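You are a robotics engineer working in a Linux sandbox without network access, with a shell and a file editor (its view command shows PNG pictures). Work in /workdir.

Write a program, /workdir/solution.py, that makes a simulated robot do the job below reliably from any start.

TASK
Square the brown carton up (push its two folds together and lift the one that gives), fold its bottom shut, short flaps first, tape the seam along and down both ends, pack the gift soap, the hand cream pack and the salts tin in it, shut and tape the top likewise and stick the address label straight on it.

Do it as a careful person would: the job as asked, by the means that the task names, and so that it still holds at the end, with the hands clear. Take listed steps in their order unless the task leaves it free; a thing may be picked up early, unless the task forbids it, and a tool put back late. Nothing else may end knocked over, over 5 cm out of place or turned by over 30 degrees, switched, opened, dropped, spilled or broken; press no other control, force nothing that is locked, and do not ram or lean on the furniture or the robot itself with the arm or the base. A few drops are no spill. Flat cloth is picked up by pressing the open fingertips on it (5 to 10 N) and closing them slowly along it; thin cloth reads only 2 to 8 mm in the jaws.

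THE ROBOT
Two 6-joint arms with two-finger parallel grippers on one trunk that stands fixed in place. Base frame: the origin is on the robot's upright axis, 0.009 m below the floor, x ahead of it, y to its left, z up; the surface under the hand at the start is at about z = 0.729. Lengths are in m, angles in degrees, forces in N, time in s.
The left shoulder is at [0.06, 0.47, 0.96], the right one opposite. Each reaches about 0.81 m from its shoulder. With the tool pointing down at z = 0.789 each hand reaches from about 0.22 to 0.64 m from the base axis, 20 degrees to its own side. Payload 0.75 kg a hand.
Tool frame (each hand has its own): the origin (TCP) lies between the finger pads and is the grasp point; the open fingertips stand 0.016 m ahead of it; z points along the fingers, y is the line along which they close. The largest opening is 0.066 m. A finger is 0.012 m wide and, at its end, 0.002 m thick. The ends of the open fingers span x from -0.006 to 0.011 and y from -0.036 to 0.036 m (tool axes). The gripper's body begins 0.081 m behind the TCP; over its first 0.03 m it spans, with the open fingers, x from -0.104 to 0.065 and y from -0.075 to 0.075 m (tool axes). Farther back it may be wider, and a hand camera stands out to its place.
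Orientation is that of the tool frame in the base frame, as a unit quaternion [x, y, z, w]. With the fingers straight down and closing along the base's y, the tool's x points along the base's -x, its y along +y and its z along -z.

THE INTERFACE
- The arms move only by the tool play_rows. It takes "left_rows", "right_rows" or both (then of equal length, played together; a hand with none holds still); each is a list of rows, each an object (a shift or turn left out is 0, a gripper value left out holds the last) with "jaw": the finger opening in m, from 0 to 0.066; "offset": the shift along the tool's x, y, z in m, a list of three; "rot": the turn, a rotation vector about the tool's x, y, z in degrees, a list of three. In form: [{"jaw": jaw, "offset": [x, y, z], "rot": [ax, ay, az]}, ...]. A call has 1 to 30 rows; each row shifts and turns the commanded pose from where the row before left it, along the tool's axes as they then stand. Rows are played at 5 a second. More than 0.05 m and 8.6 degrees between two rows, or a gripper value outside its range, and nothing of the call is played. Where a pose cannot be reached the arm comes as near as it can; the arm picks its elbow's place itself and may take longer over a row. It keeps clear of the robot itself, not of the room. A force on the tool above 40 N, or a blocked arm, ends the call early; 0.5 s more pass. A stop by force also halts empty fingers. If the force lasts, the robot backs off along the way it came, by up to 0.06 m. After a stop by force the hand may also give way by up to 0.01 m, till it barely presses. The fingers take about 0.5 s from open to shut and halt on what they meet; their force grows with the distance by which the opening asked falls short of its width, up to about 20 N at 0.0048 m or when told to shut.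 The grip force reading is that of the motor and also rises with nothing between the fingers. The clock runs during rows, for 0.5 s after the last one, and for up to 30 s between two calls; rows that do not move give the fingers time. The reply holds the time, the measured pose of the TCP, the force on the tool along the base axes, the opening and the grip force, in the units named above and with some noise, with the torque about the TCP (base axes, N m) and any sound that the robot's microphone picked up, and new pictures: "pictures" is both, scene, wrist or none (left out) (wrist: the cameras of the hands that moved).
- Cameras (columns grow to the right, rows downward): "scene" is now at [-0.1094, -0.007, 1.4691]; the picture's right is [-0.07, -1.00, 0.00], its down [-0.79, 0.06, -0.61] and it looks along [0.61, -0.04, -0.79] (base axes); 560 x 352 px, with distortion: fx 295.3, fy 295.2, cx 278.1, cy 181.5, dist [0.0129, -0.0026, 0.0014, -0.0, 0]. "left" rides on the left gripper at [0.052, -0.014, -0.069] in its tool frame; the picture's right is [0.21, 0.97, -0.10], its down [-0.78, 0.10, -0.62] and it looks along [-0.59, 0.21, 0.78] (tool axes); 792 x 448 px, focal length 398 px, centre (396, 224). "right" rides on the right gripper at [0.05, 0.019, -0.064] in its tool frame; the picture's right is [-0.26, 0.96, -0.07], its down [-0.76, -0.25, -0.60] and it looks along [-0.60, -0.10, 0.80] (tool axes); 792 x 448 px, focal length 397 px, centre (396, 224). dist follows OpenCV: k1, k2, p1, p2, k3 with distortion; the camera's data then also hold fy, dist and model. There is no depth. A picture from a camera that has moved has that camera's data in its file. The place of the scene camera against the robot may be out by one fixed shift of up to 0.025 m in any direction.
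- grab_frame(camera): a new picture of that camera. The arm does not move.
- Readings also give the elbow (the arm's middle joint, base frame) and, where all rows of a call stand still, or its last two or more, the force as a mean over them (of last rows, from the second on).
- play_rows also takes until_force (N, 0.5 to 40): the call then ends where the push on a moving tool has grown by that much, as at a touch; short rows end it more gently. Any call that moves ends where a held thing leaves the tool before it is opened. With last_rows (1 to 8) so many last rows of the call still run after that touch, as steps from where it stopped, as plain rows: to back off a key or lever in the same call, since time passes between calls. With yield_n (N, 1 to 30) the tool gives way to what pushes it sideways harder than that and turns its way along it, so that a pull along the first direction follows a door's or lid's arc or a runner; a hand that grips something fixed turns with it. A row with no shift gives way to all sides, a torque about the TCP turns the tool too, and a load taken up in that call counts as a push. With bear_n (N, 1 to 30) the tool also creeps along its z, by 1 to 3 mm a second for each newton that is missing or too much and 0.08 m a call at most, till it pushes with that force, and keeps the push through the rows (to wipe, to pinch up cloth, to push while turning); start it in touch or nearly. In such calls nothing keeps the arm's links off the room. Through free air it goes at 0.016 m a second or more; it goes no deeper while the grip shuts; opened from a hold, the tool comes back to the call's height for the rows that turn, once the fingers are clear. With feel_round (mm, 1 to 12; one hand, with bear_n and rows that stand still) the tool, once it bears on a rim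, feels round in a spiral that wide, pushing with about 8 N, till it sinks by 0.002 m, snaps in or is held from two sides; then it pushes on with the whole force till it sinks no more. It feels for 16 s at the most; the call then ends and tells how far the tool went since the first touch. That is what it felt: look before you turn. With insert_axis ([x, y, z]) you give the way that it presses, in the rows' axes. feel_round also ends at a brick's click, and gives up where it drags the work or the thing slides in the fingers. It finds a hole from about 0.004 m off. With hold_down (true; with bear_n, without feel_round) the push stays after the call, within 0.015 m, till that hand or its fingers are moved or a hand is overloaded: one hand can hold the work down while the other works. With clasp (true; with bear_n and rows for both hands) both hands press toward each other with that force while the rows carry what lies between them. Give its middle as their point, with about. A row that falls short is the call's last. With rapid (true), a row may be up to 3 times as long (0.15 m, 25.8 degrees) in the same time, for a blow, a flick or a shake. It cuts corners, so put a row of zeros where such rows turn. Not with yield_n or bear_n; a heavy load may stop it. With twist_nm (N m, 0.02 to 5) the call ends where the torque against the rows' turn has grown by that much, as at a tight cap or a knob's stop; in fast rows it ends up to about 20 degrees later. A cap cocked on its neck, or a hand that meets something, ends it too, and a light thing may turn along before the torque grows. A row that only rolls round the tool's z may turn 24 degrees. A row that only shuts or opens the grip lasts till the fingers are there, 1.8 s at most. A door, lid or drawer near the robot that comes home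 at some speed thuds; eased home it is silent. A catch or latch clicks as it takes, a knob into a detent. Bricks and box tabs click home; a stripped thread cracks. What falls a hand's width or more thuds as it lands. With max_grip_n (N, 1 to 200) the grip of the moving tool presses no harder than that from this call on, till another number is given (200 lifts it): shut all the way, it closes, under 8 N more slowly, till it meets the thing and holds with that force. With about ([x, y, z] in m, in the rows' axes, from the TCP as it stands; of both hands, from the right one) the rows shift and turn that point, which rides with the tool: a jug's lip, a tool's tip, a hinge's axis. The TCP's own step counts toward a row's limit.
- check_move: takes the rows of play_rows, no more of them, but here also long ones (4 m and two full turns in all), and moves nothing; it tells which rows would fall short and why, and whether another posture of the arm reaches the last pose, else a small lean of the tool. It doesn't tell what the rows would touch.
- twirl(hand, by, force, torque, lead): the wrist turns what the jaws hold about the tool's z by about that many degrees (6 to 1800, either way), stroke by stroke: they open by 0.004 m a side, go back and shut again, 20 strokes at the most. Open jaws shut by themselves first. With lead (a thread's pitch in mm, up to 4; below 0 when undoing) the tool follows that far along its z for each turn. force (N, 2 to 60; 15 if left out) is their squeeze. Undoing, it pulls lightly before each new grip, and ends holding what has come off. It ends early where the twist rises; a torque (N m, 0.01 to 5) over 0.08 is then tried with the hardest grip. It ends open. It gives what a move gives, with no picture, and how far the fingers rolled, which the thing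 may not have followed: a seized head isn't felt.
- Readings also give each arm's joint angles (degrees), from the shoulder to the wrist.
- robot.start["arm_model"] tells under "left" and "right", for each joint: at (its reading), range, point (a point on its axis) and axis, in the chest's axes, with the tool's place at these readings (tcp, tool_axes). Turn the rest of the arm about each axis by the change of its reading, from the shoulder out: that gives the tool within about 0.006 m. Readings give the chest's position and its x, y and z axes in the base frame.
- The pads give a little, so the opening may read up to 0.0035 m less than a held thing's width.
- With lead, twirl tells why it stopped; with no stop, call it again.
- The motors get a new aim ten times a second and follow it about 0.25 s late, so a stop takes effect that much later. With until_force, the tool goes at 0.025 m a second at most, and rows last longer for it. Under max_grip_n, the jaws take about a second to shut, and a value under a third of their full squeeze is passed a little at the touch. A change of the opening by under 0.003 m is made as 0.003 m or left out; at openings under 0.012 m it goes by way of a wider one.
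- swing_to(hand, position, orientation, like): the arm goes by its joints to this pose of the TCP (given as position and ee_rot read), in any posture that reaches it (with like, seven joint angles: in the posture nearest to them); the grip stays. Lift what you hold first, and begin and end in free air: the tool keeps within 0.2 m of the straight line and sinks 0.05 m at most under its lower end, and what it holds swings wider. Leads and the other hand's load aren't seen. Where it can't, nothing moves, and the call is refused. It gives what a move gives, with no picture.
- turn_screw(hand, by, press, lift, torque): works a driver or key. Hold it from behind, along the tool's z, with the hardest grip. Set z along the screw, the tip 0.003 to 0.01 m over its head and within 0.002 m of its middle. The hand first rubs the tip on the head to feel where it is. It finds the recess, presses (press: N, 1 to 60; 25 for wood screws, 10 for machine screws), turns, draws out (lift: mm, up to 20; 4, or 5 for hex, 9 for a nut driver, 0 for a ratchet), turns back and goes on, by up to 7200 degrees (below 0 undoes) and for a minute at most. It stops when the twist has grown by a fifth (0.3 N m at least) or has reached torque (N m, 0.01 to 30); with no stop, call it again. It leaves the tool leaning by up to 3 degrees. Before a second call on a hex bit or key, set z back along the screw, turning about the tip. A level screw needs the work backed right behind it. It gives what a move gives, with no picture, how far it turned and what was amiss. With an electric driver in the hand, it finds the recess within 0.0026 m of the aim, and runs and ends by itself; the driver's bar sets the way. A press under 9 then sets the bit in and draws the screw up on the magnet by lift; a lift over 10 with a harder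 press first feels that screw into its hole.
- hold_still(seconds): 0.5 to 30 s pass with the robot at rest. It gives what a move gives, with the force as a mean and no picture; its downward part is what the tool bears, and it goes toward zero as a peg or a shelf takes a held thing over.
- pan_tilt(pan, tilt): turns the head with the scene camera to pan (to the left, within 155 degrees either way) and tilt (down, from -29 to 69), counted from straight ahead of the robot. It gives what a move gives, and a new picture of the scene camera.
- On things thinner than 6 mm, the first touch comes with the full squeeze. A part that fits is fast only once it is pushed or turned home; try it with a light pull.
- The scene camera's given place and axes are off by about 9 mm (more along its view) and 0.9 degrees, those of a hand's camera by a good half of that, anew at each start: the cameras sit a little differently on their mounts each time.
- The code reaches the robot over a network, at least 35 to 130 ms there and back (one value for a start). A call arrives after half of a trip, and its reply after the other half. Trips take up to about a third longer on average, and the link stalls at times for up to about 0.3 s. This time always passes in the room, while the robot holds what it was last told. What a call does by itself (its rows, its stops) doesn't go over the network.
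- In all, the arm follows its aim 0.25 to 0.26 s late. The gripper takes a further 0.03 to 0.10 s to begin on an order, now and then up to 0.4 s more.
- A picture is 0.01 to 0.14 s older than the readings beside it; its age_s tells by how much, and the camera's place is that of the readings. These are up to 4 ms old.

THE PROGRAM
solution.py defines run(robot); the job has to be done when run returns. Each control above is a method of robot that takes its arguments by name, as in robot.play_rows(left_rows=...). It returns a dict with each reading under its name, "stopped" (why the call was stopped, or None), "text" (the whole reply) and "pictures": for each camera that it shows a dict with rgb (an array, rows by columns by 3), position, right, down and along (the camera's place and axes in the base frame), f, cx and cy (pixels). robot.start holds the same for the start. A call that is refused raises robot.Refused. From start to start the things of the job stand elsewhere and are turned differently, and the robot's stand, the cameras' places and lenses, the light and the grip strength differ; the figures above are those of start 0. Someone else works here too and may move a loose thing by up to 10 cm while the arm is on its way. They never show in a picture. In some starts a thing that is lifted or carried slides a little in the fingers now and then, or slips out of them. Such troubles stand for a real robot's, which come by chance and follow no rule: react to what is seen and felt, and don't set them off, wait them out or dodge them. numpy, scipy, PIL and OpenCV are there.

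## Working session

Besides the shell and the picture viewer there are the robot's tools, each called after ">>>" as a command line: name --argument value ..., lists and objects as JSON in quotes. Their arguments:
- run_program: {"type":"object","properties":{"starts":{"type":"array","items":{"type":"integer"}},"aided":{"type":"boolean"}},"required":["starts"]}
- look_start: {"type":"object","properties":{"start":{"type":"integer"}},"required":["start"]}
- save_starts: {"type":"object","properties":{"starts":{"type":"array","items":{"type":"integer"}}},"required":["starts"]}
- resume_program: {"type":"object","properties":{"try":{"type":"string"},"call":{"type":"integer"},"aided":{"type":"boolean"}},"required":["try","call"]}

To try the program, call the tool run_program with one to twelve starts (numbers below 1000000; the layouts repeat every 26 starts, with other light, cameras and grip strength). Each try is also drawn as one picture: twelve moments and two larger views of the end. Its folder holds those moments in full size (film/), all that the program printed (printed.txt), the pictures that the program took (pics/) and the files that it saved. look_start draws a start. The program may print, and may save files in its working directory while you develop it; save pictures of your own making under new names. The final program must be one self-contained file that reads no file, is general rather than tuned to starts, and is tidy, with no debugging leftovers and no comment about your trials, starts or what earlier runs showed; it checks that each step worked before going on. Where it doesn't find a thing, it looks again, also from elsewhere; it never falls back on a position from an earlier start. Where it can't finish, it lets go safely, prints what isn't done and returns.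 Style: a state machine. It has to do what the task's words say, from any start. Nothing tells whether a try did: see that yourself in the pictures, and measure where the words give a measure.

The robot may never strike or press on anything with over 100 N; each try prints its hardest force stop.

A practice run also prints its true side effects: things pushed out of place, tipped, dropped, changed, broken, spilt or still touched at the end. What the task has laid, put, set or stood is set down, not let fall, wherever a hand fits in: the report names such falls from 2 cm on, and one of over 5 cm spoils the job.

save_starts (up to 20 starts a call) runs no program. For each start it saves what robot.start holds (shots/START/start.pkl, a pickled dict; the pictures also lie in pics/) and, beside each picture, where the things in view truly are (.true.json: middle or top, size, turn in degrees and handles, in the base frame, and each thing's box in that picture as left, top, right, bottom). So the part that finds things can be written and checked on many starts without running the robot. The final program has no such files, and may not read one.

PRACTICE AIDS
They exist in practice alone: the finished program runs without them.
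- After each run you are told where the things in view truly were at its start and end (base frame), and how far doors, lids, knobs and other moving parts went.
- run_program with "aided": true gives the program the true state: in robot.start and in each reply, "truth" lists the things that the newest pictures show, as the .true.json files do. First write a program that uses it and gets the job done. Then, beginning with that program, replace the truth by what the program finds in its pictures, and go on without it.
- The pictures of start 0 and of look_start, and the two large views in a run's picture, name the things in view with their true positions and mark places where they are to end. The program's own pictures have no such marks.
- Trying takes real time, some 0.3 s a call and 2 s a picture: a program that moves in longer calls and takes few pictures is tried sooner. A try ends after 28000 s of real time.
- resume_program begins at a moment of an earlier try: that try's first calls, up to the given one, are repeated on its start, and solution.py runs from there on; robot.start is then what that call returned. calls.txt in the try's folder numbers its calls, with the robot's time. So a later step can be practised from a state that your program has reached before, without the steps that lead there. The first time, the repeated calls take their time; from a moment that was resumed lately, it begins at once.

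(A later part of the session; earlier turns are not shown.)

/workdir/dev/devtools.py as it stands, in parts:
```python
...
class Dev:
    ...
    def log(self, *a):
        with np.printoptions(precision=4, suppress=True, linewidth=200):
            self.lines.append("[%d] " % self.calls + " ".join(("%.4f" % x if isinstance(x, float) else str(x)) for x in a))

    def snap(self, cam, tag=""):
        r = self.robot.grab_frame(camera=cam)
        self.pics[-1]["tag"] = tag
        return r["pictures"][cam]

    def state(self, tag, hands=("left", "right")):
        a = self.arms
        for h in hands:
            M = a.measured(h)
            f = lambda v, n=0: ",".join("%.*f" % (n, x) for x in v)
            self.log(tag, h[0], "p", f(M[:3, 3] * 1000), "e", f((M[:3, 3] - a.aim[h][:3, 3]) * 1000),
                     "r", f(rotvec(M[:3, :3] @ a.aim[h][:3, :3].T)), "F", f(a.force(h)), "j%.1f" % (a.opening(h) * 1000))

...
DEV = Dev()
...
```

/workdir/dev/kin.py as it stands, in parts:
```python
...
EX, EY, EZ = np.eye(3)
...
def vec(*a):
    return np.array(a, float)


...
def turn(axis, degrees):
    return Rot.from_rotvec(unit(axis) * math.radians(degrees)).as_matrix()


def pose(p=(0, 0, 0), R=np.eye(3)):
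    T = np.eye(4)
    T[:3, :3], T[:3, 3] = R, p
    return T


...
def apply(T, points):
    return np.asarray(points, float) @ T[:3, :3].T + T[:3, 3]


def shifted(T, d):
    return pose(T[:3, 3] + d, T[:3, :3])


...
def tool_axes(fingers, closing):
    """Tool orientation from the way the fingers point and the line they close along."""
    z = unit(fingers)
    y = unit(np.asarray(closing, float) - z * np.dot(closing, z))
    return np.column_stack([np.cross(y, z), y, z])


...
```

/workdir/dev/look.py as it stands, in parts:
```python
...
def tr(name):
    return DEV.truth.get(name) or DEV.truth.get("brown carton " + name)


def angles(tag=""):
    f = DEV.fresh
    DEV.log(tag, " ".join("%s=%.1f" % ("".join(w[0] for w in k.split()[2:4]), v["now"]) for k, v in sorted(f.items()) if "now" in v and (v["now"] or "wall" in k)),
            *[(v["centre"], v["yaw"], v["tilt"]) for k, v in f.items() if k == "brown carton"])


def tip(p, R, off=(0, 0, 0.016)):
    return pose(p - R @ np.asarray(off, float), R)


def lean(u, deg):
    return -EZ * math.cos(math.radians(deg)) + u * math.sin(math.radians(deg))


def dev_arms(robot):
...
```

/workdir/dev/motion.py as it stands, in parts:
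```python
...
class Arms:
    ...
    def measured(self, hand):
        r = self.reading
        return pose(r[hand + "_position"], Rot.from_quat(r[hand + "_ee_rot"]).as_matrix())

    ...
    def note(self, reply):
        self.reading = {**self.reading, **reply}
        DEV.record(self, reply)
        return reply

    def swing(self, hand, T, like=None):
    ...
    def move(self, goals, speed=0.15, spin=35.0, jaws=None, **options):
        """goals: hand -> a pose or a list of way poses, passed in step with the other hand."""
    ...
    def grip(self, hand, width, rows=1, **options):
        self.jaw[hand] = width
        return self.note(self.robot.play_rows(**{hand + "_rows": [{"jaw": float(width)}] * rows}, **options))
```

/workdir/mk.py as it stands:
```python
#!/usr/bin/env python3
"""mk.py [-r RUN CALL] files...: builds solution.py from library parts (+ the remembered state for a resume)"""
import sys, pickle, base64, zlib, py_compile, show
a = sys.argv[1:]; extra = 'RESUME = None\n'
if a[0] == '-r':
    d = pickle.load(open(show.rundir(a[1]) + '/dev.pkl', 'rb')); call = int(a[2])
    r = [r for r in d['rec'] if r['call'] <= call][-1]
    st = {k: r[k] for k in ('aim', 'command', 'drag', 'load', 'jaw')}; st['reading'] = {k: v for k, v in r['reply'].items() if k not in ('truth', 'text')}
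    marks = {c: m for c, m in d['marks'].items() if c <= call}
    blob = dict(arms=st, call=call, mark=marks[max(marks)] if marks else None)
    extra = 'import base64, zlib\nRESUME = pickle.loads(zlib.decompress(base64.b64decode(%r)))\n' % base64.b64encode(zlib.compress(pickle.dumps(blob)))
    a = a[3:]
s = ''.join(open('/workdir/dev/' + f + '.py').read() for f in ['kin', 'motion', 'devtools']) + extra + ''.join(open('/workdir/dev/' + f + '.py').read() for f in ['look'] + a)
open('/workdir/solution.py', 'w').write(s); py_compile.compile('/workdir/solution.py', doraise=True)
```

View /workdir/tmp/a.png

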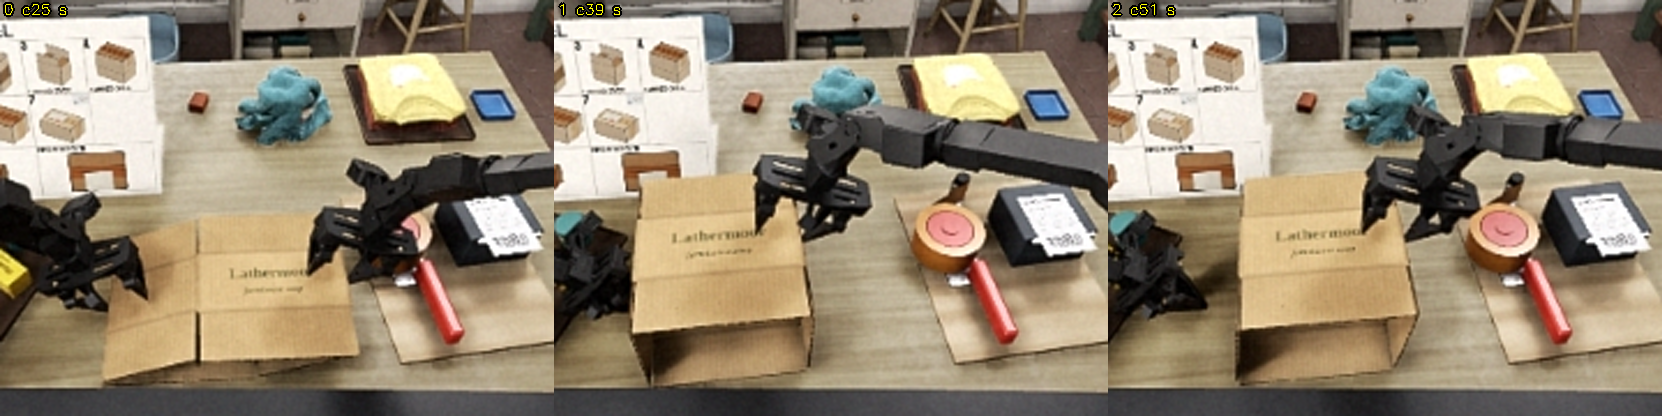

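```bash
cd /workdir && cat > dev/x.py << 'EOF'


def experiment(robot):
    A = dev_arms(robot)
    DEV.snap("scene")
    u = turn(EZ, 6) @ EY
    A.move({"left": shifted(A.aim["left"], 0.1 * EZ)})
    T = A.aim["right"]
    for k in range(1, 7):
        A.move({"right": shifted(T, k * (-0.02 * u + 0.003 * EZ))}, speed=0.05); angles("back%d" % k)
    for k in range(3):
        A.note(robot.hold_still(seconds=5)); angles("wait")
    DEV.snap("scene")
EOF
./mk.py -r 15 50 x
```

```text
(no output)
```

>>> resume_program --try "runs/015_start19" --call 50 --aided true

```text
start 19: the program ran to its end; ended at 90 s after 12 calls; force stops 0; side effects: none; picture: runs/016_start19/film.png
truly, at the start (base frame, m): brown carton middle [0.35, 0.069, 0.729], turned -87.0 degrees; gift soap middle [0.319, 0.418, 0.749], turned 69.0 degrees; brown carton inside top [0.306, 0.066, 0.806], turned -87.0 degrees; hand cream pack middle [0.413, 0.371, 0.75], turned 53.0 degrees; salts tin middle [0.483, 0.356, 0.754], turned -176.0 degrees; address label middle [0.461, -0.417, 0.811], turned -81.0 degrees; brown carton back wall middle [0.359, -0.081, 0.738], turned to 178.0 degrees (shut 90.0, open 0.0); order tray middle [0.399, 0.384, 0.733], turned -110.0 degrees; brown carton left wall middle [0.348, 0.104, 0.736], turned to 2.0 degrees (shut 90.0, open 0.0); brown carton back bottom flap middle [0.27, -0.086, 0.738], turned to 0.0 degrees (shut 90.0, open 0.0); brown carton back top flap middle [0.448, -0.075, 0.738], turned to 0.0 degrees (shut 90.0, open 0.0); brown carton front bottom flap middle [0.261, 0.064, 0.729], turned to 0.0 degrees (shut 90.0, open 0.0); brown carton front top flap middle [0.439, 0.074, 0.729], turned to 0.0 degrees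 (shut 90.0, open 0.0); brown carton left bottom flap middle [0.263, 0.099, 0.736], turned to 0.0 degrees (shut 90.0, open 0.0); brown carton left top flap middle [0.433, 0.109, 0.736], turned to 0.0 degrees (shut 90.0, open 0.0); red tape gun middle [0.431, -0.274, 0.764], turned 9.0 degrees
truly, at the end (base frame, m): brown carton middle [0.357, 0.071, 0.729], turned -84.0 degrees; gift soap middle [0.321, 0.416, 0.749], turned 69.0 degrees; hand cream pack middle [0.416, 0.368, 0.75], turned 54.0 degrees; address label middle [0.461, -0.417, 0.811], turned -81.0 degrees; brown carton left wall middle [0.35, 0.14, 0.794], turned to 55.3 degrees (shut 90.0, open 0.0); brown carton left top flap middle [0.435, 0.148, 0.794], turned to 0.0 degrees (shut 90.0, open 0.0); brown carton left bottom flap middle [0.266, 0.131, 0.794], turned to 0.0 degrees (shut 90.0, open 0.0); brown carton right wall middle [0.373, -0.082, 0.792], turned to 55.3 degrees (shut 90.0, open 0.0); brown carton right bottom flap middle [0.288, -0.091, 0.792], turned to 0.1 degrees (shut 90.0, open 0.0); red tape gun middle [0.431, -0.274, 0.764], turned 9.0 degrees; brown carton right top flap middle [0.457, -0.074, 0.792], turned to 0.0 degrees (shut 90.0, open 0.0); brown carton back wall middle [0.366, -0.014, 0.856], turned to 124.7 degrees (shut 90.0, open 0.0); brown carton front top flap middle [0.446, 0.08, 0.729], turned to 0.0 degrees (shut 90.0, open 0.0); brown carton back bottom flap middle [0.277, -0.022, 0.856], turned to 0.0 degrees (shut 90.0, open 0.0); brown carton front bottom flap middle [0.269, 0.062, 0.729], turned to 0.5 degrees (shut 90.0, open 0.0); brown carton back top flap middle [0.454, -0.005, 0.856], turned to 0.0 degrees (shut 90.0, open 0.0)
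truly, parts that move: brown carton back wall turns from 90 (shut) to 0 (open) degrees: 178 at the start, 52.8 to 178 on the way, 124.7 at the end; brown carton left wall turns from 90 (shut) to 0 (open) degrees: 2 at the start, 2 to 127.2 on the way, 55.3 at the end; brown carton back bottom flap turns from 90 (shut) to 0 (open) degrees: 0 at the start, 0 to 0 on the way, 0 at the end; brown carton back top flap turns from 90 (shut) to 0 (open) degrees: 0 at the start, 0 to 0 on the way, 0 at the end; brown carton front bottom flap turns from 90 (shut) to 0 (open) degrees: 0 at the start, 0 to 0.5 on the way, 0.5 at the end; brown carton front top flap turns from 90 (shut) to 0 (open) degrees: 0 at the start, 0 to 0 on the way, 0 at the end; brown carton left bottom flap turns from 90 (shut) to 0 (open) degrees: 0 at the start, 0 to 0 on the way, 0 at the end; brown carton left top flap turns from 90 (shut) to 0 (open) degrees: 0 at the start, 0 to 0 on the way, 0 at the end
```

```bash
cd /workdir && ./lg
```

```text
[53] back1 bw=119.1 fb=0.5 lw=60.9 rb=0.1 rw=60.9 ([0.361, 0.066, 0.729], -84.0, 0)
[54] back2 bw=124.7 fb=0.5 lw=55.3 rb=0.1 rw=55.3 ([0.357, 0.071, 0.729], -84.0, 0)
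[55] back3 bw=124.7 fb=0.5 lw=55.3 rb=0.1 rw=55.3 ([0.357, 0.071, 0.729], -84.0, 0)
[56] back4 bw=124.7 fb=0.5 lw=55.3 rb=0.1 rw=55.3 ([0.357, 0.071, 0.729], -84.0, 0)
[57] back5 bw=124.7 fb=0.5 lw=55.3 rb=0.1 rw=55.3 ([0.357, 0.071, 0.729], -84.0, 0)
[58] back6 bw=124.7 fb=0.5 lw=55.3 rb=0.1 rw=55.3 ([0.357, 0.071, 0.729], -84.0, 0)
[59] wait bw=124.7 fb=0.5 lw=55.3 rb=0.1 rw=55.3 ([0.357, 0.071, 0.729], -84.0, 0)
[60] wait bw=124.7 fb=0.5 lw=55.3 rb=0.1 rw=55.3 ([0.357, 0.071, 0.729], -84.0, 0)
[61] wait bw=124.7 fb=0.5 lw=55.3 rb=0.1 rw=55.3 ([0.357, 0.071, 0.729], -84.0, 0)
```

```bash
cd /workdir && cat > dev/x.py << 'EOF'


def experiment(robot):
    A = dev_arms(robot)
    DEV.snap("scene")
    u = turn(EZ, 6) @ EY
    T = A.aim["right"]; off = (0, 0.033, 0.016)
    p = apply(A.measured("right"), off); DEV.log(p)
    z0 = 0.727
    def at(a):
        return tip(vec(p[0], p[1], z0 + 0.007 + 0.15 * math.sin(math.radians(a))), tool_axes(lean(u, 5), u), off)
    A.move({"left": shifted(A.aim["left"], 0.02 * u + 0.02 * EZ), "right": at(127)}, speed=0.05); angles("a")
    A.move({"left": shifted(A.aim["left"], 0.1 * u + 0.14 * EZ)}); angles("b")
    for a in (140, 155, 170):
        A.move({"right": at(a)}, speed=0.05); angles("down%d" % a); DEV.snap("scene")
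        A.move({"right": shifted(at(90), 0.01 * EZ)}, speed=0.05); angles("free")
    DEV.snap("scene")
EOF
./mk.py -r 15 46 x
```

```text
(no output)
```

>>> resume_program --try "runs/015_start19" --call 46 --aided true

```text
start 19: the program ran to its end; ended at 63 s after 5 calls; force stops 0; side effects: parcel right is still touched; parcel back is still touched; picture: runs/017_start19/film.png
truly, at the start (base frame, m): brown carton middle [0.35, 0.069, 0.729], turned -87.0 degrees; gift soap middle [0.319, 0.418, 0.749], turned 69.0 degrees; brown carton inside top [0.306, 0.066, 0.806], turned -87.0 degrees; hand cream pack middle [0.413, 0.371, 0.75], turned 53.0 degrees; salts tin middle [0.483, 0.356, 0.754], turned -176.0 degrees; address label middle [0.461, -0.417, 0.811], turned -81.0 degrees; brown carton back wall middle [0.359, -0.081, 0.738], turned to 178.0 degrees (shut 90.0, open 0.0); order tray middle [0.399, 0.384, 0.733], turned -110.0 degrees; brown carton left wall middle [0.348, 0.104, 0.736], turned to 2.0 degrees (shut 90.0, open 0.0); brown carton back bottom flap middle [0.27, -0.086, 0.738], turned to 0.0 degrees (shut 90.0, open 0.0); brown carton back top flap middle [0.448, -0.075, 0.738], turned to 0.0 degrees (shut 90.0, open 0.0); brown carton front bottom flap middle [0.261, 0.064, 0.729], turned to 0.0 degrees (shut 90.0, open 0.0); brown carton front top flap middle [0.439, 0.074, 0.729], turned to 0.0 degrees (shut 90.0, open 0.0); brown carton left bottom flap middle [0.263, 0.099, 0.736], turned to 0.0 degrees (shut 90.0, open 0.0); brown carton left top flap middle [0.433, 0.109, 0.736], turned to 0.0 degrees (shut 90.0, open 0.0); red tape gun middle [0.431, -0.274, 0.764], turned 9.0 degrees
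truly, at the end (base frame, m): brown carton middle [0.377, 0.026, 0.729], turned -81.0 degrees; gift soap middle [0.321, 0.418, 0.749], turned 69.0 degrees; brown carton inside top [0.333, 0.019, 0.806], turned -81.0 degrees; hand cream pack middle [0.416, 0.371, 0.75], turned 54.0 degrees; salts tin middle [0.485, 0.356, 0.754], turned -176.0 degrees; address label middle [0.461, -0.417, 0.811], turned -81.0 degrees; brown carton back wall middle [0.362, 0.131, 0.839], turned to 45.0 degrees (shut 90.0, open 0.0); brown carton right wall middle [0.386, -0.032, 0.785], turned to 135.0 degrees (shut 90.0, open 0.0); brown carton back bottom flap middle [0.274, 0.117, 0.839], turned to 0.1 degrees (shut 90.0, open 0.0); brown carton back top flap middle [0.45, 0.144, 0.839], turned to 0.1 degrees (shut 90.0, open 0.0); brown carton right bottom flap middle [0.302, -0.044, 0.785], turned to 0.1 degrees (shut 90.0, open 0.0); brown carton right top flap middle [0.47, -0.019, 0.785], turned to 0.0 degrees (shut 90.0, open 0.0); brown carton left wall middle [0.353, 0.188, 0.783], turned to 135.0 degrees (shut 90.0, open 0.0); brown carton front bottom flap middle [0.29, 0.012, 0.729], turned to 0.3 degrees (shut 90.0, open 0.0); brown carton left bottom flap middle [0.269, 0.176, 0.783], turned to -0.1 degrees (shut 90.0, open 0.0); brown carton left top flap middle [0.437, 0.201, 0.783], turned to -0.1 degrees (shut 90.0, open 0.0)
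truly, parts that move: brown carton back wall turns from 90 (shut) to 0 (open) degrees: 178 at the start, 45 to 178 on the way, 45 at the end; brown carton left wall turns from 90 (shut) to 0 (open) degrees: 2 at the start, 2 to 135 on the way, 135 at the end; brown carton back bottom flap turns from 90 (shut) to 0 (open) degrees: 0 at the start, 0 to 0.1 on the way, 0.1 at the end; brown carton back top flap turns from 90 (shut) to 0 (open) degrees: 0 at the start, 0 to 0.1 on the way, 0.1 at the end; brown carton front bottom flap turns from 90 (shut) to 0 (open) degrees: 0 at the start, 0 to 0.3 on the way, 0.3 at the end; brown carton front top flap turns from 90 (shut) to 0 (open) degrees: 0 at the start, 0 to 0 on the way, 0 at the end; brown carton left bottom flap turns from 90 (shut) to 0 (open) degrees: 0 at the start, -0.1 to 0 on the way, -0.1 at the end; brown carton left top flap turns from 90 (shut) to 0 (open) degrees: 0 at the start, -0.1 to 0 on the way, -0.1 at the end
      ~~~~~~~~~^^^^^^^^^^^^^^^^^^^^^^^^
  File "solution.py", line 195, in play
    commands = {h: [self.command[h]] + self._commands(h, p, (push or {}).get(h)) for h, p in paths.items()}
                                       ~~~~~~~~~~~~~~^^^^^^^^^^^^^^^^^^^^^^^^^^^
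  File "solution.py", line 184, in _commands
    before, q = q, nearest_posture(hand, T, q)
                   ~~~~~~~~~~~~~~~^^^^^^^^^^^^
  File "solution.py", line 133, in nearest_posture
    raise Trouble(f"the {hand} arm cannot reach {np.round(T[:3, 3], 3)}")
<run_path>.Trouble: the right arm cannot reach [0.373 0.043 0.898]
```

```bash
cd /workdir && ./lg && ./show.py l -c 3 -s 0.6 --crop 180,80,420,260
```

```text
[47] [0.3696 0.0771 0.8878]
[48] a bw=50.5 fb=0.3 lw=129.5 rb=0.1 rw=129.5 ([0.376, 0.043, 0.738], -82.0, 5)
[49] b bb=0.1 bt=0.1 bw=56.5 fb=0.3 lb=-0.1 lt=-0.1 lw=123.5 rb=0.1 rw=123.5 ([0.376, 0.046, 0.729], -82.0, 0)
[50] down140 bb=0.1 bt=0.1 bw=45.0 fb=0.3 lb=-0.1 lt=-0.1 lw=135.0 rb=0.1 rw=135.0 ([0.377, 0.026, 0.729], -81.0, 0)
[51] Traceback (most recent call last):
  File "solution.py", line 330, in run
    experiment(robot)
    ~~~~~~~~~~^^^^^^^
  File "solution.py", line 408, in experiment
    A.move({"right": shifted(at(90), 0.01 * EZ)}, speed=0.05); angles("free")
    ~~~~~~^^^^^^^^^^^^^^^^^^^^^^^^^^^^^^^^^^^^^^^^^^^^^^^^^^^
  File "solution.py", line 241, in move
    return self.play(paths, jaws, **options)
           ~~~~~~~~~^^^^^^^^^^^^^^^^^^^^^^^^
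  File "solution.py", line 195, in play
    commands = {h: [self.command[h]] + self._commands(h, p, (push or {}).get(h)) for h, p in paths.items()}
                                       ~~~~~~~~~~~~~~^^^^^^^^^^^^^^^^^^^^^^^^^^^
  File "solution.py", line 184, in _commands
    before, q = q, nearest_posture(hand, T, q)
                   ~~~~~~~~~~~~~~~^^^^^^^^^^^^
  File "solution.py", line 133, in nearest_posture
    raise Trouble(f"the {hand} arm cannot reach {np.round(T[:3, 3], 3)}")
<run_path>.Trouble: the right arm cannot reach [0.373 0.043 0.898]
```

View /workdir/tmp/a.png

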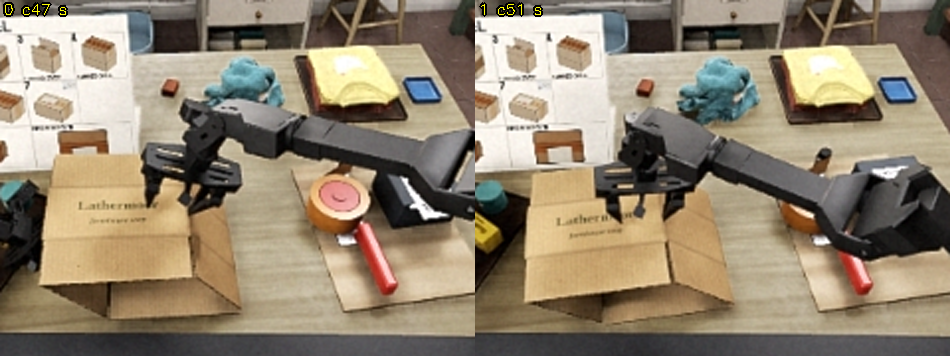

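```bash
cd /workdir && cat > dev/x.py << 'EOF'


def experiment(robot):
    A = dev_arms(robot)
    u = turn(EZ, 9) @ EY
    T = A.aim["right"]
    A.note(robot.hold_still(seconds=20)); angles("held")
    A.move({"right": shifted(T, 0.03 * EZ - 0.03 * u)}, speed=0.03); angles("free")
    A.move({"right": shifted(T, 0.06 * EZ - 0.08 * u)}, speed=0.03); angles("free")
    A.move({"right": shifted(T, 0.08 * EZ - 0.12 * u)}, speed=0.03); angles("free")
    for k in range(3):
        A.note(robot.hold_still(seconds=5)); angles("wait")
    DEV.snap("scene")
EOF
./mk.py -r 17 51 x
```

```text
(no output)
```

>>> resume_program --try "runs/017_start19" --call 51 --aided true

```text
start 19: the program ran to its end; ended at 108 s after 8 calls; force stops 0; side effects: none; picture: runs/018_start19/film.png
truly, at the start (base frame, m): brown carton middle [0.35, 0.069, 0.729], turned -87.0 degrees; gift soap middle [0.319, 0.418, 0.749], turned 69.0 degrees; brown carton inside top [0.306, 0.066, 0.806], turned -87.0 degrees; hand cream pack middle [0.413, 0.371, 0.75], turned 53.0 degrees; salts tin middle [0.483, 0.356, 0.754], turned -176.0 degrees; address label middle [0.461, -0.417, 0.811], turned -81.0 degrees; brown carton back wall middle [0.359, -0.081, 0.738], turned to 178.0 degrees (shut 90.0, open 0.0); order tray middle [0.399, 0.384, 0.733], turned -110.0 degrees; brown carton left wall middle [0.348, 0.104, 0.736], turned to 2.0 degrees (shut 90.0, open 0.0); brown carton back bottom flap middle [0.27, -0.086, 0.738], turned to 0.0 degrees (shut 90.0, open 0.0); brown carton back top flap middle [0.448, -0.075, 0.738], turned to 0.0 degrees (shut 90.0, open 0.0); brown carton front bottom flap middle [0.261, 0.064, 0.729], turned to 0.0 degrees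 (shut 90.0, open 0.0); brown carton front top flap middle [0.439, 0.074, 0.729], turned to 0.0 degrees (shut 90.0, open 0.0); brown carton left bottom flap middle [0.263, 0.099, 0.736], turned to 0.0 degrees (shut 90.0, open 0.0); brown carton left top flap middle [0.433, 0.109, 0.736], turned to 0.0 degrees (shut 90.0, open 0.0); red tape gun middle [0.431, -0.274, 0.764], turned 9.0 degrees
truly, at the end (base frame, m): brown carton middle [0.38, 0.01, 0.729], turned -80.0 degrees; gift soap middle [0.321, 0.418, 0.749], turned 69.0 degrees; hand cream pack middle [0.416, 0.371, 0.75], turned 54.0 degrees; salts tin middle [0.485, 0.356, 0.754], turned -176.0 degrees; address label middle [0.461, -0.417, 0.811], turned -81.0 degrees; brown carton back wall middle [0.378, 0.017, 0.883], turned to 87.4 degrees (shut 90.0, open 0.0); brown carton right wall middle [0.399, -0.097, 0.806], turned to 92.6 degrees (shut 90.0, open 0.0); brown carton back bottom flap middle [0.291, 0.001, 0.883], turned to 0.1 degrees (shut 90.0, open 0.0); brown carton back top flap middle [0.466, 0.033, 0.883], turned to 0.1 degrees (shut 90.0, open 0.0); brown carton right bottom flap middle [0.315, -0.112, 0.806], turned to 0.1 degrees (shut 90.0, open 0.0); brown carton right top flap middle [0.482, -0.082, 0.806], turned to 0.0 degrees (shut 90.0, open 0.0); order tray middle [0.402, 0.384, 0.733], turned -110.0 degrees; brown carton front bottom flap middle [0.292, -0.006, 0.729], turned to 0.3 degrees (shut 90.0, open 0.0); brown carton left wall middle [0.359, 0.124, 0.806], turned to 92.6 degrees (shut 90.0, open 0.0); brown carton left top flap middle [0.443, 0.139, 0.806], turned to -0.1 degrees (shut 90.0, open 0.0); brown carton left bottom flap middle [0.276, 0.109, 0.806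], turned to -0.1 degrees (shut 90.0, open 0.0)
truly, parts that move: brown carton back wall turns from 90 (shut) to 0 (open) degrees: 178 at the start, 45 to 178 on the way, 87.4 at the end; brown carton left wall turns from 90 (shut) to 0 (open) degrees: 2 at the start, 2 to 135 on the way, 92.6 at the end; brown carton back bottom flap turns from 90 (shut) to 0 (open) degrees: 0 at the start, 0 to 0.1 on the way, 0.1 at the end; brown carton back top flap turns from 90 (shut) to 0 (open) degrees: 0 at the start, 0 to 0.1 on the way, 0.1 at the end; brown carton front bottom flap turns from 90 (shut) to 0 (open) degrees: 0 at the start, 0 to 0.3 on the way, 0.3 at the end; brown carton front top flap turns from 90 (shut) to 0 (open) degrees: 0 at the start, 0 to 0 on the way, 0 at the end; brown carton left bottom flap turns from 90 (shut) to 0 (open) degrees: 0 at the start, -0.1 to 0 on the way, -0.1 at the end; brown carton left top flap turns from 90 (shut) to 0 (open) degrees: 0 at the start, -0.1 to 0 on the way, -0.1 at the end
```

```bash
cd /workdir && ./lg
```

```text
[52] held bb=0.1 bt=0.1 bw=45.0 fb=0.3 lb=-0.1 lw=135.0 rb=0.1 rw=135.0 ([0.378, 0.026, 0.729], -81.0, 0)
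[53] free bb=0.1 bt=0.1 bw=53.7 fb=0.3 lb=-0.1 lw=126.3 rb=0.1 rw=126.3 ([0.379, 0.01, 0.729], -80.0, 0)
[54] free bb=0.1 bt=0.1 bw=78.4 fb=0.3 lb=-0.1 lw=101.6 rb=0.1 rw=101.6 ([0.38, 0.01, 0.729], -80.0, 0)
[55] free bb=0.1 bt=0.1 bw=87.4 fb=0.3 lb=-0.1 lw=92.6 rb=0.1 rw=92.6 ([0.38, 0.01, 0.729], -80.0, 0)
[56] wait bb=0.1 bt=0.1 bw=87.4 fb=0.3 lb=-0.1 lw=92.6 rb=0.1 rw=92.6 ([0.38, 0.01, 0.729], -80.0, 0)
[57] wait bb=0.1 bt=0.1 bw=87.4 fb=0.3 lb=-0.1 lw=92.6 rb=0.1 rw=92.6 ([0.38, 0.01, 0.729], -80.0, 0)
[58] wait bb=0.1 bt=0.1 bw=87.4 fb=0.3 lb=-0.1 lw=92.6 rb=0.1 rw=92.6 ([0.38, 0.01, 0.729], -80.0, 0)
```

```bash
cd /workdir
cat >> dev/look.py << 'EOF'


def gun(tag=""):
    g = DEV.fresh.get("red tape gun")
    DEV.log(tag, "gun", *([g["centre"], g["yaw"], g["tilt"], g["handles"], g["foot_top_z"]] if g else []))
EOF
cat > dev/x.py << 'EOF'


def experiment(robot):
    A = dev_arms(robot)
    A.swing("right", pose((0.3, -0.33, 0.95), tool_axes(-EZ, EY)))
    DEV.snap("scene"); DEV.snap("right")
    g = tr("red tape gun"); G = pose(g["centre"], turn(EZ, g["yaw"]))
    T = G @ pose((-0.055, -0.018, -0.002), tool_axes(-EZ, EY))
    A.move({"right": shifted(T, 0.07 * EZ)}); DEV.snap("right")
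    A.move({"right": T}, speed=0.05); DEV.state("at", ["right"]); DEV.snap("right"); gun()
    A.grip("right", 0.0, 3); DEV.state("grip", ["right"]); gun(); DEV.log(A.reading["right_gripper_force"])
    for z in (0.01, 0.03, 0.06, 0.12):
        A.move({"right": shifted(T, z * EZ)}, speed=0.05); DEV.state("up", ["right"]); gun()
    A.note(robot.hold_still(seconds=5)); DEV.state("up", ["right"]); gun()
    DEV.snap("scene"); DEV.snap("right")
EOF
./mk.py -r 18 59 x
```

```text
(no output)
```

>>> resume_program --try "runs/018_start19" --call 59 --aided true

```text
start 19: the program ran to its end; ended at 126 s after 15 calls; force stops 0; side effects: parcel gun is still touched; picture: runs/019_start19/film.png
truly, at the start (base frame, m): brown carton middle [0.35, 0.069, 0.729], turned -87.0 degrees; gift soap middle [0.319, 0.418, 0.749], turned 69.0 degrees; brown carton inside top [0.306, 0.066, 0.806], turned -87.0 degrees; hand cream pack middle [0.413, 0.371, 0.75], turned 53.0 degrees; salts tin middle [0.483, 0.356, 0.754], turned -176.0 degrees; address label middle [0.461, -0.417, 0.811], turned -81.0 degrees; brown carton back wall middle [0.359, -0.081, 0.738], turned to 178.0 degrees (shut 90.0, open 0.0); order tray middle [0.399, 0.384, 0.733], turned -110.0 degrees; brown carton left wall middle [0.348, 0.104, 0.736], turned to 2.0 degrees (shut 90.0, open 0.0); brown carton back bottom flap middle [0.27, -0.086, 0.738], turned to 0.0 degrees (shut 90.0, open 0.0); brown carton back top flap middle [0.448, -0.075, 0.738], turned to 0.0 degrees (shut 90.0, open 0.0); brown carton front bottom flap middle [0.261, 0.064, 0.729], turned to 0.0 degrees (shut 90.0, open 0.0); brown carton front top flap middle [0.439, 0.074, 0.729], turned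 to 0.0 degrees (shut 90.0, open 0.0); brown carton left bottom flap middle [0.263, 0.099, 0.736], turned to 0.0 degrees (shut 90.0, open 0.0); brown carton left top flap middle [0.433, 0.109, 0.736], turned to 0.0 degrees (shut 90.0, open 0.0); red tape gun middle [0.431, -0.274, 0.764], turned 9.0 degrees
truly, at the end (base frame, m): brown carton middle [0.38, 0.01, 0.729], turned -80.0 degrees; gift soap middle [0.321, 0.418, 0.749], turned 69.0 degrees; hand cream pack middle [0.416, 0.371, 0.75], turned 54.0 degrees; salts tin middle [0.485, 0.356, 0.754], turned -176.0 degrees; address label middle [0.461, -0.417, 0.811], turned -81.0 degrees; red tape gun middle [0.426, -0.274, 0.841], turned 11.0 degrees; tape board middle [0.445, -0.348, 0.731], turned -81.0 degrees; label feeder middle [0.487, -0.412, 0.773], turned -81.0 degrees; order tray middle [0.402, 0.384, 0.733], turned -110.0 degrees; brown carton right bottom flap middle [0.315, -0.112, 0.806], turned to 0.1 degrees (shut 90.0, open 0.0); brown carton right wall middle [0.399, -0.097, 0.806], turned to 92.6 degrees (shut 90.0, open 0.0); brown carton left wall middle [0.359, 0.124, 0.806], turned to 92.6 degrees (shut 90.0, open 0.0); brown carton left top flap middle [0.443, 0.139, 0.806], turned to -0.1 degrees (shut 90.0, open 0.0); brown carton left bottom flap middle [0.276, 0.109, 0.806], turned to -0.1 degrees (shut 90.0, open 0.0); brown carton right top flap middle [0.482, -0.082, 0.806], turned to 0.0 degrees (shut 90.0, open 0.0); brown carton back bottom flap middle [0.291, 0.001, 0.883], turned to 0.1 degrees (shut 90.0, open 0.0)
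truly, parts that move: brown carton back wall turns from 90 (shut) to 0 (open) degrees: 178 at the start, 45 to 178 on the way, 87.4 at the end; brown carton left wall turns from 90 (shut) to 0 (open) degrees: 2 at the start, 2 to 135 on the way, 92.6 at the end; brown carton back bottom flap turns from 90 (shut) to 0 (open) degrees: 0 at the start, 0 to 0.1 on the way, 0.1 at the end; brown carton back top flap turns from 90 (shut) to 0 (open) degrees: 0 at the start, 0 to 0.1 on the way, 0.1 at the end; brown carton front bottom flap turns from 90 (shut) to 0 (open) degrees: 0 at the start, 0 to 0.3 on the way, 0.3 at the end; brown carton front top flap turns from 90 (shut) to 0 (open) degrees: 0 at the start, 0 to 0 on the way, 0 at the end; brown carton left bottom flap turns from 90 (shut) to 0 (open) degrees: 0 at the start, -0.1 to 0 on the way, -0.1 at the end; brown carton left top flap turns from 90 (shut) to 0 (open) degrees: 0 at the start, -0.1 to 0 on the way, -0.1 at the end
```

```bash
cd /workdir && ./lg && ./show.py l 1 3 4 5 -c 2 -s 0.9 --crop 220,100,480,260
```

```text
[65] at r p 379,-302,763 e -0,-1,1 r -0,-0,-0 F 3,1,6 j66.0
[66]  gun [0.431, -0.274, 0.764] 9.0000 0 [[0.341, -0.307, 0.764]] [0.735, 0.793]
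[67] grip r p 378,-302,762 e -1,-2,-0 r 0,-0,-1 F 4,1,3 j22.6
[67]  gun [0.431, -0.273, 0.764] 9.0000 0 [[0.341, -0.304, 0.764]] [0.735, 0.793]
[67] 25.3000
[68] up r p 376,-304,770 e -4,-4,-2 r -0,0,-0 F 6,4,-12 j22.1
[68]  gun [0.428, -0.273, 0.769] 11.0000 4 [[0.34, -0.307, 0.774]] [0.731, 0.808]
[69] up r p 375,-305,787 e -5,-4,-5 r -1,1,-0 F 0,-0,-14 j21.8
[69]  gun [0.427, -0.272, 0.781] 13.0000 8 [[0.34, -0.309, 0.794]] [0.729, 0.833]
[70] up r p 375,-305,816 e -4,-4,-7 r -1,1,0 F 0,0,-13 j21.8
[70]  gun [0.428, -0.272, 0.801] 13.0000 16 [[0.344, -0.309, 0.827]] [0.73, 0.872]
[71] up r p 376,-303,876 e -3,-3,-6 r -1,1,0 F 2,1,-13 j21.8
[71]  gun [0.426, -0.274, 0.841] 11.0000 35 [[0.354, -0.306, 0.895]] [0.727, 0.955]
[72] up r p 376,-303,876 e -3,-3,-6 r -1,1,0 F 3,1,-13 j21.6
[72]  gun [0.426, -0.274, 0.841] 11.0000 35 [[0.354, -0.306, 0.895]] [0.727, 0.955]
```

View /workdir/tmp/a.png

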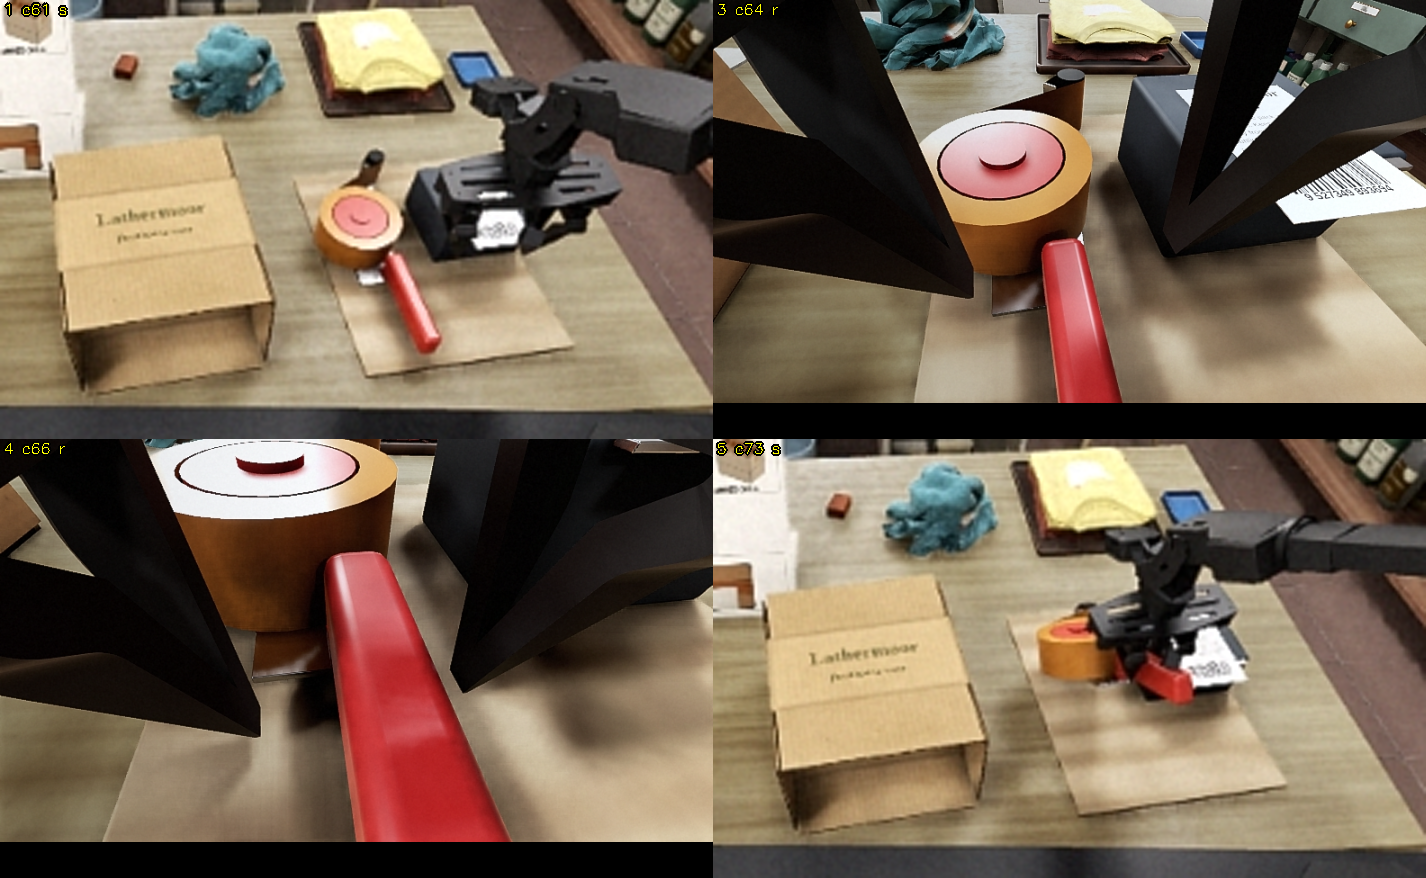

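```bash
cd /workdir && cat > dev/x.py << 'EOF'


def experiment(robot):
    A = dev_arms(robot)
    DEV.snap("scene")
    for ln, x, z in ((25, -0.034, -0.003), (40, -0.036, -0.006), (50, -0.037, -0.004)):
        g = tr("red tape gun"); G = pose(g["centre"], turn(EZ, g["yaw"]))
        T = G @ pose((x, -0.018, z), tool_axes(lean(EX, ln), EY))
        A.move({"right": shifted(T, 0.06 * EZ)})
        A.move({"right": T}, speed=0.05); DEV.state("at%d" % ln, ["right"])
        A.grip("right", 0.0, 3); DEV.state("grip", ["right"]); gun(); DEV.snap("right")
        for z in (0.03, 0.08):
            A.move({"right": shifted(T, z * EZ)}, speed=0.05); DEV.state("up", ["right"]); gun()
        A.note(robot.hold_still(seconds=5)); gun()
        DEV.snap("right")
        A.move({"right": shifted(T, 0.04 * EZ)}, speed=0.05); DEV.state("down", ["right"])
        A.move({"right": T}, speed=0.05); A.grip("right", 0.066, 2); gun()
        A.move({"right": shifted(T, 0.08 * EZ)}, speed=0.05); DEV.state("empty up", ["right"])
        A.move({"right": shifted(T, 0.04 * EZ)}, speed=0.05); DEV.state("empty down", ["right"])
EOF
./mk.py -r 19 60 x
```

```text
(no output)
```

>>> resume_program --try "runs/019_start19" --call 60 --aided true

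```text
start 19: the program ran to its end; ended at 174 s after 40 calls; force stops 0; side effects: none; picture: runs/020_start19/film.png
truly, at the start (base frame, m): brown carton middle [0.35, 0.069, 0.729], turned -87.0 degrees; gift soap middle [0.319, 0.418, 0.749], turned 69.0 degrees; brown carton inside top [0.306, 0.066, 0.806], turned -87.0 degrees; hand cream pack middle [0.413, 0.371, 0.75], turned 53.0 degrees; salts tin middle [0.483, 0.356, 0.754], turned -176.0 degrees; address label middle [0.461, -0.417, 0.811], turned -81.0 degrees; brown carton back wall middle [0.359, -0.081, 0.738], turned to 178.0 degrees (shut 90.0, open 0.0); order tray middle [0.399, 0.384, 0.733], turned -110.0 degrees; brown carton left wall middle [0.348, 0.104, 0.736], turned to 2.0 degrees (shut 90.0, open 0.0); brown carton back bottom flap middle [0.27, -0.086, 0.738], turned to 0.0 degrees (shut 90.0, open 0.0); brown carton back top flap middle [0.448, -0.075, 0.738], turned to 0.0 degrees (shut 90.0, open 0.0); brown carton front bottom flap middle [0.261, 0.064, 0.729], turned to 0.0 degrees (shut 90.0, open 0.0); brown carton front top flap middle [0.439, 0.074, 0.729], turned to 0.0 degrees (shut 90.0, open 0.0); brown carton left bottom flap middle [0.263, 0.099, 0.736], turned to 0.0 degrees (shut 90.0, open 0.0); brown carton left top flap middle [0.433, 0.109, 0.736], turned to 0.0 degrees (shut 90.0, open 0.0); red tape gun middle [0.431, -0.274, 0.764], turned 9.0 degrees
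truly, at the end (base frame, m): brown carton middle [0.38, 0.01, 0.729], turned -80.0 degrees; gift soap middle [0.321, 0.418, 0.749], turned 69.0 degrees; hand cream pack middle [0.416, 0.371, 0.75], turned 54.0 degrees; salts tin middle [0.485, 0.356, 0.754], turned -176.0 degrees; address label middle [0.461, -0.417, 0.811], turned -81.0 degrees; red tape gun middle [0.407, -0.217, 0.765], turned 32.0 degrees; tape board middle [0.445, -0.348, 0.731], turned -81.0 degrees; brown carton right bottom flap middle [0.315, -0.112, 0.806], turned to 0.1 degrees (shut 90.0, open 0.0); brown carton right wall middle [0.399, -0.097, 0.806], turned to 92.6 degrees (shut 90.0, open 0.0); order tray middle [0.402, 0.384, 0.733], turned -110.0 degrees; label feeder middle [0.487, -0.412, 0.773], turned -81.0 degrees; brown carton right top flap middle [0.482, -0.082, 0.806], turned to 0.0 degrees (shut 90.0, open 0.0); brown carton left wall middle [0.359, 0.124, 0.806], turned to 92.6 degrees (shut 90.0, open 0.0); brown carton left top flap middle [0.443, 0.139, 0.806], turned to -0.1 degrees (shut 90.0, open 0.0); brown carton left bottom flap middle [0.276, 0.109, 0.806], turned to -0.1 degrees (shut 90.0, open 0.0); brown carton front bottom flap middle [0.292, -0.006, 0.729], turned to 0.3 degrees (shut 90.0, open 0.0)
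truly, parts that move: brown carton back wall turns from 90 (shut) to 0 (open) degrees: 178 at the start, 87.4 to 178 on the way, 87.4 at the end; brown carton left wall turns from 90 (shut) to 0 (open) degrees: 2 at the start, 2 to 92.6 on the way, 92.6 at the end; brown carton back bottom flap turns from 90 (shut) to 0 (open) degrees: 0 at the start, 0 to 0.1 on the way, 0.1 at the end; brown carton back top flap turns from 90 (shut) to 0 (open) degrees: 0 at the start, 0 to 0.1 on the way, 0.1 at the end; brown carton front bottom flap turns from 90 (shut) to 0 (open) degrees: 0 at the start, 0 to 0.3 on the way, 0.3 at the end; brown carton front top flap turns from 90 (shut) to 0 (open) degrees: 0 at the start, 0 to 0 on the way, 0 at the end; brown carton left bottom flap turns from 90 (shut) to 0 (open) degrees: 0 at the start, -0.1 to 0 on the way, -0.1 at the end; brown carton left top flap turns from 90 (shut) to 0 (open) degrees: 0 at the start, -0.1 to 0 on the way, -0.1 at the end
```

```bash
cd /workdir && ./lg && ./show.py l --cam right -c 2 -s 0.6
```

```text
[63] at25 r p 400,-297,761 e -0,-0,0 r 0,0,-0 F -4,-2,4 j66.0
[64] grip r p 400,-297,761 e -0,-0,-0 r 0,0,-0 F -5,-2,4 j23.7
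[64]  gun [0.43, -0.265, 0.764] 6.0000 0 [[0.339, -0.292, 0.764]] [0.735, 0.793]
[66] up r p 396,-299,786 e -4,-2,-5 r -1,1,0 F 5,2,-12 j22.1
[66]  gun [0.426, -0.261, 0.783] 14.0000 9 [[0.341, -0.3, 0.798]] [0.727, 0.839]
[67] up r p 395,-300,835 e -5,-3,-6 r -1,1,0 F 0,-0,-14 j21.8
[67]  gun [0.428, -0.265, 0.83] 13.0000 13 [[0.344, -0.303, 0.852]] [0.764, 0.896]
[68]  gun [0.428, -0.265, 0.83] 13.0000 13 [[0.344, -0.303, 0.852]] [0.764, 0.896]
[70] down r p 398,-298,799 e -2,-0,-2 r 0,-0,0 F 1,2,3 j21.8
[72]  gun [0.425, -0.26, 0.764] 14.0000 0 [[0.339, -0.299, 0.764]] [0.735, 0.793]
[73] empty up r p 399,-297,839 e -2,0,-2 r -0,-0,0 F 0,-2,-9 j66.0
[74] empty down r p 400,-295,802 e -0,2,1 r 0,-0,0 F 2,2,6 j66.0
[76] at40 r p 393,-285,758 e -1,1,0 r 0,0,0 F -4,-3,8 j66.0
[77] grip r p 394,-285,758 e -0,1,0 r 0,-0,-0 F -5,-4,10 j22.1
[77]  gun [0.42, -0.242, 0.764] 21.0000 0 [[0.339, -0.292, 0.764]] [0.735, 0.793]
[79] up r p 390,-286,783 e -5,0,-5 r -1,1,1 F 6,6,-16 j22.1
[79]  gun [0.416, -0.243, 0.788] 22.0000 1 [[0.336, -0.293, 0.79]] [0.756, 0.821]
[80] up r p 391,-286,831 e -4,0,-7 r -1,1,1 F 0,3,-11 j22.1
[80]  gun [0.418, -0.242, 0.838] 22.0000 1 [[0.338, -0.293, 0.839]] [0.806, 0.87]
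[81]  gun [0.418, -0.242, 0.837] 22.0000 1 [[0.338, -0.293, 0.839]] [0.805, 0.87]
[83] down r p 393,-286,797 e -1,0,-1 r -0,1,1 F 2,2,2 j22.1
[85]  gun [0.419, -0.242, 0.764] 21.0000 0 [[0.338, -0.292, 0.764]] [0.735, 0.793]
[86] empty up r p 395,-285,838 e 0,1,-0 r -0,0,1 F 1,2,-5 j65.5
[87] empty down r p 394,-285,800 e -0,1,2 r 0,-0,0 F 2,2,5 j65.5
[88] JUMP right [  37.2823   23.2988  144.7039 -159.8603   38.5932  174.6391] [ 37.2823  25.8212 144.3045  19.274  -40.5919  -4.2376]
[89] at50 r p 392,-270,772 e 1,2,12 r -1,0,-0 F -4,-4,8 j65.5
[90] grip r p 392,-271,772 e 2,1,12 r -0,-0,-0 F -1,-2,7 j22.1
[90]  gun [0.409, -0.225, 0.764] 28.0000 0 [[0.335, -0.284, 0.765]] [0.735, 0.794]
[91] JUMP right [  37.2823   30.8529  143.2611 -162.1143   44.3727  177.6437] [ 37.2823  28.3415 143.823   18.5289 -42.5208  -3.2421]
[92] up r p 388,-271,794 e -3,1,4 r -2,1,0 F 7,4,-20 j22.1
[92]  gun [0.405, -0.225, 0.785] 29.0000 2 [[0.331, -0.286, 0.788]] [0.751, 0.82]
[93] up r p 387,-271,844 e -4,1,4 r -2,1,0 F 6,6,-15 j22.1
[93]  gun [0.405, -0.226, 0.836] 29.0000 2 [[0.331, -0.286, 0.839]] [0.801, 0.871]
[94]  gun [0.405, -0.226, 0.836] 29.0000 2 [[0.331, -0.286, 0.839]] [0.8, 0.871]
[96] down r p 387,-271,807 e -4,1,7 r -1,1,1 F -6,-3,4 j22.1
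[96] JUMP right [  37.2823   23.2988  144.7039 -159.8603   38.5932  174.6391] [ 37.2823  25.8212 144.3045  19.274  -40.5919  -4.2376]
[98]  gun [0.407, -0.224, 0.765] 28.0000 1 [[0.333, -0.284, 0.765]] [0.733, 0.796]
[98] JUMP right [  37.2823   30.8529  143.2611 -162.1143   44.3727  177.6437] [ 37.2823  28.3415 143.823   18.5289 -42.5208  -3.2421]
[99] empty up r p 389,-270,850 e -2,2,10 r -1,0,0 F 2,2,-10 j65.8
[100] empty down r p 390,-270,811 e -1,2,11 r -1,0,0 F -5,-3,6 j65.8
```

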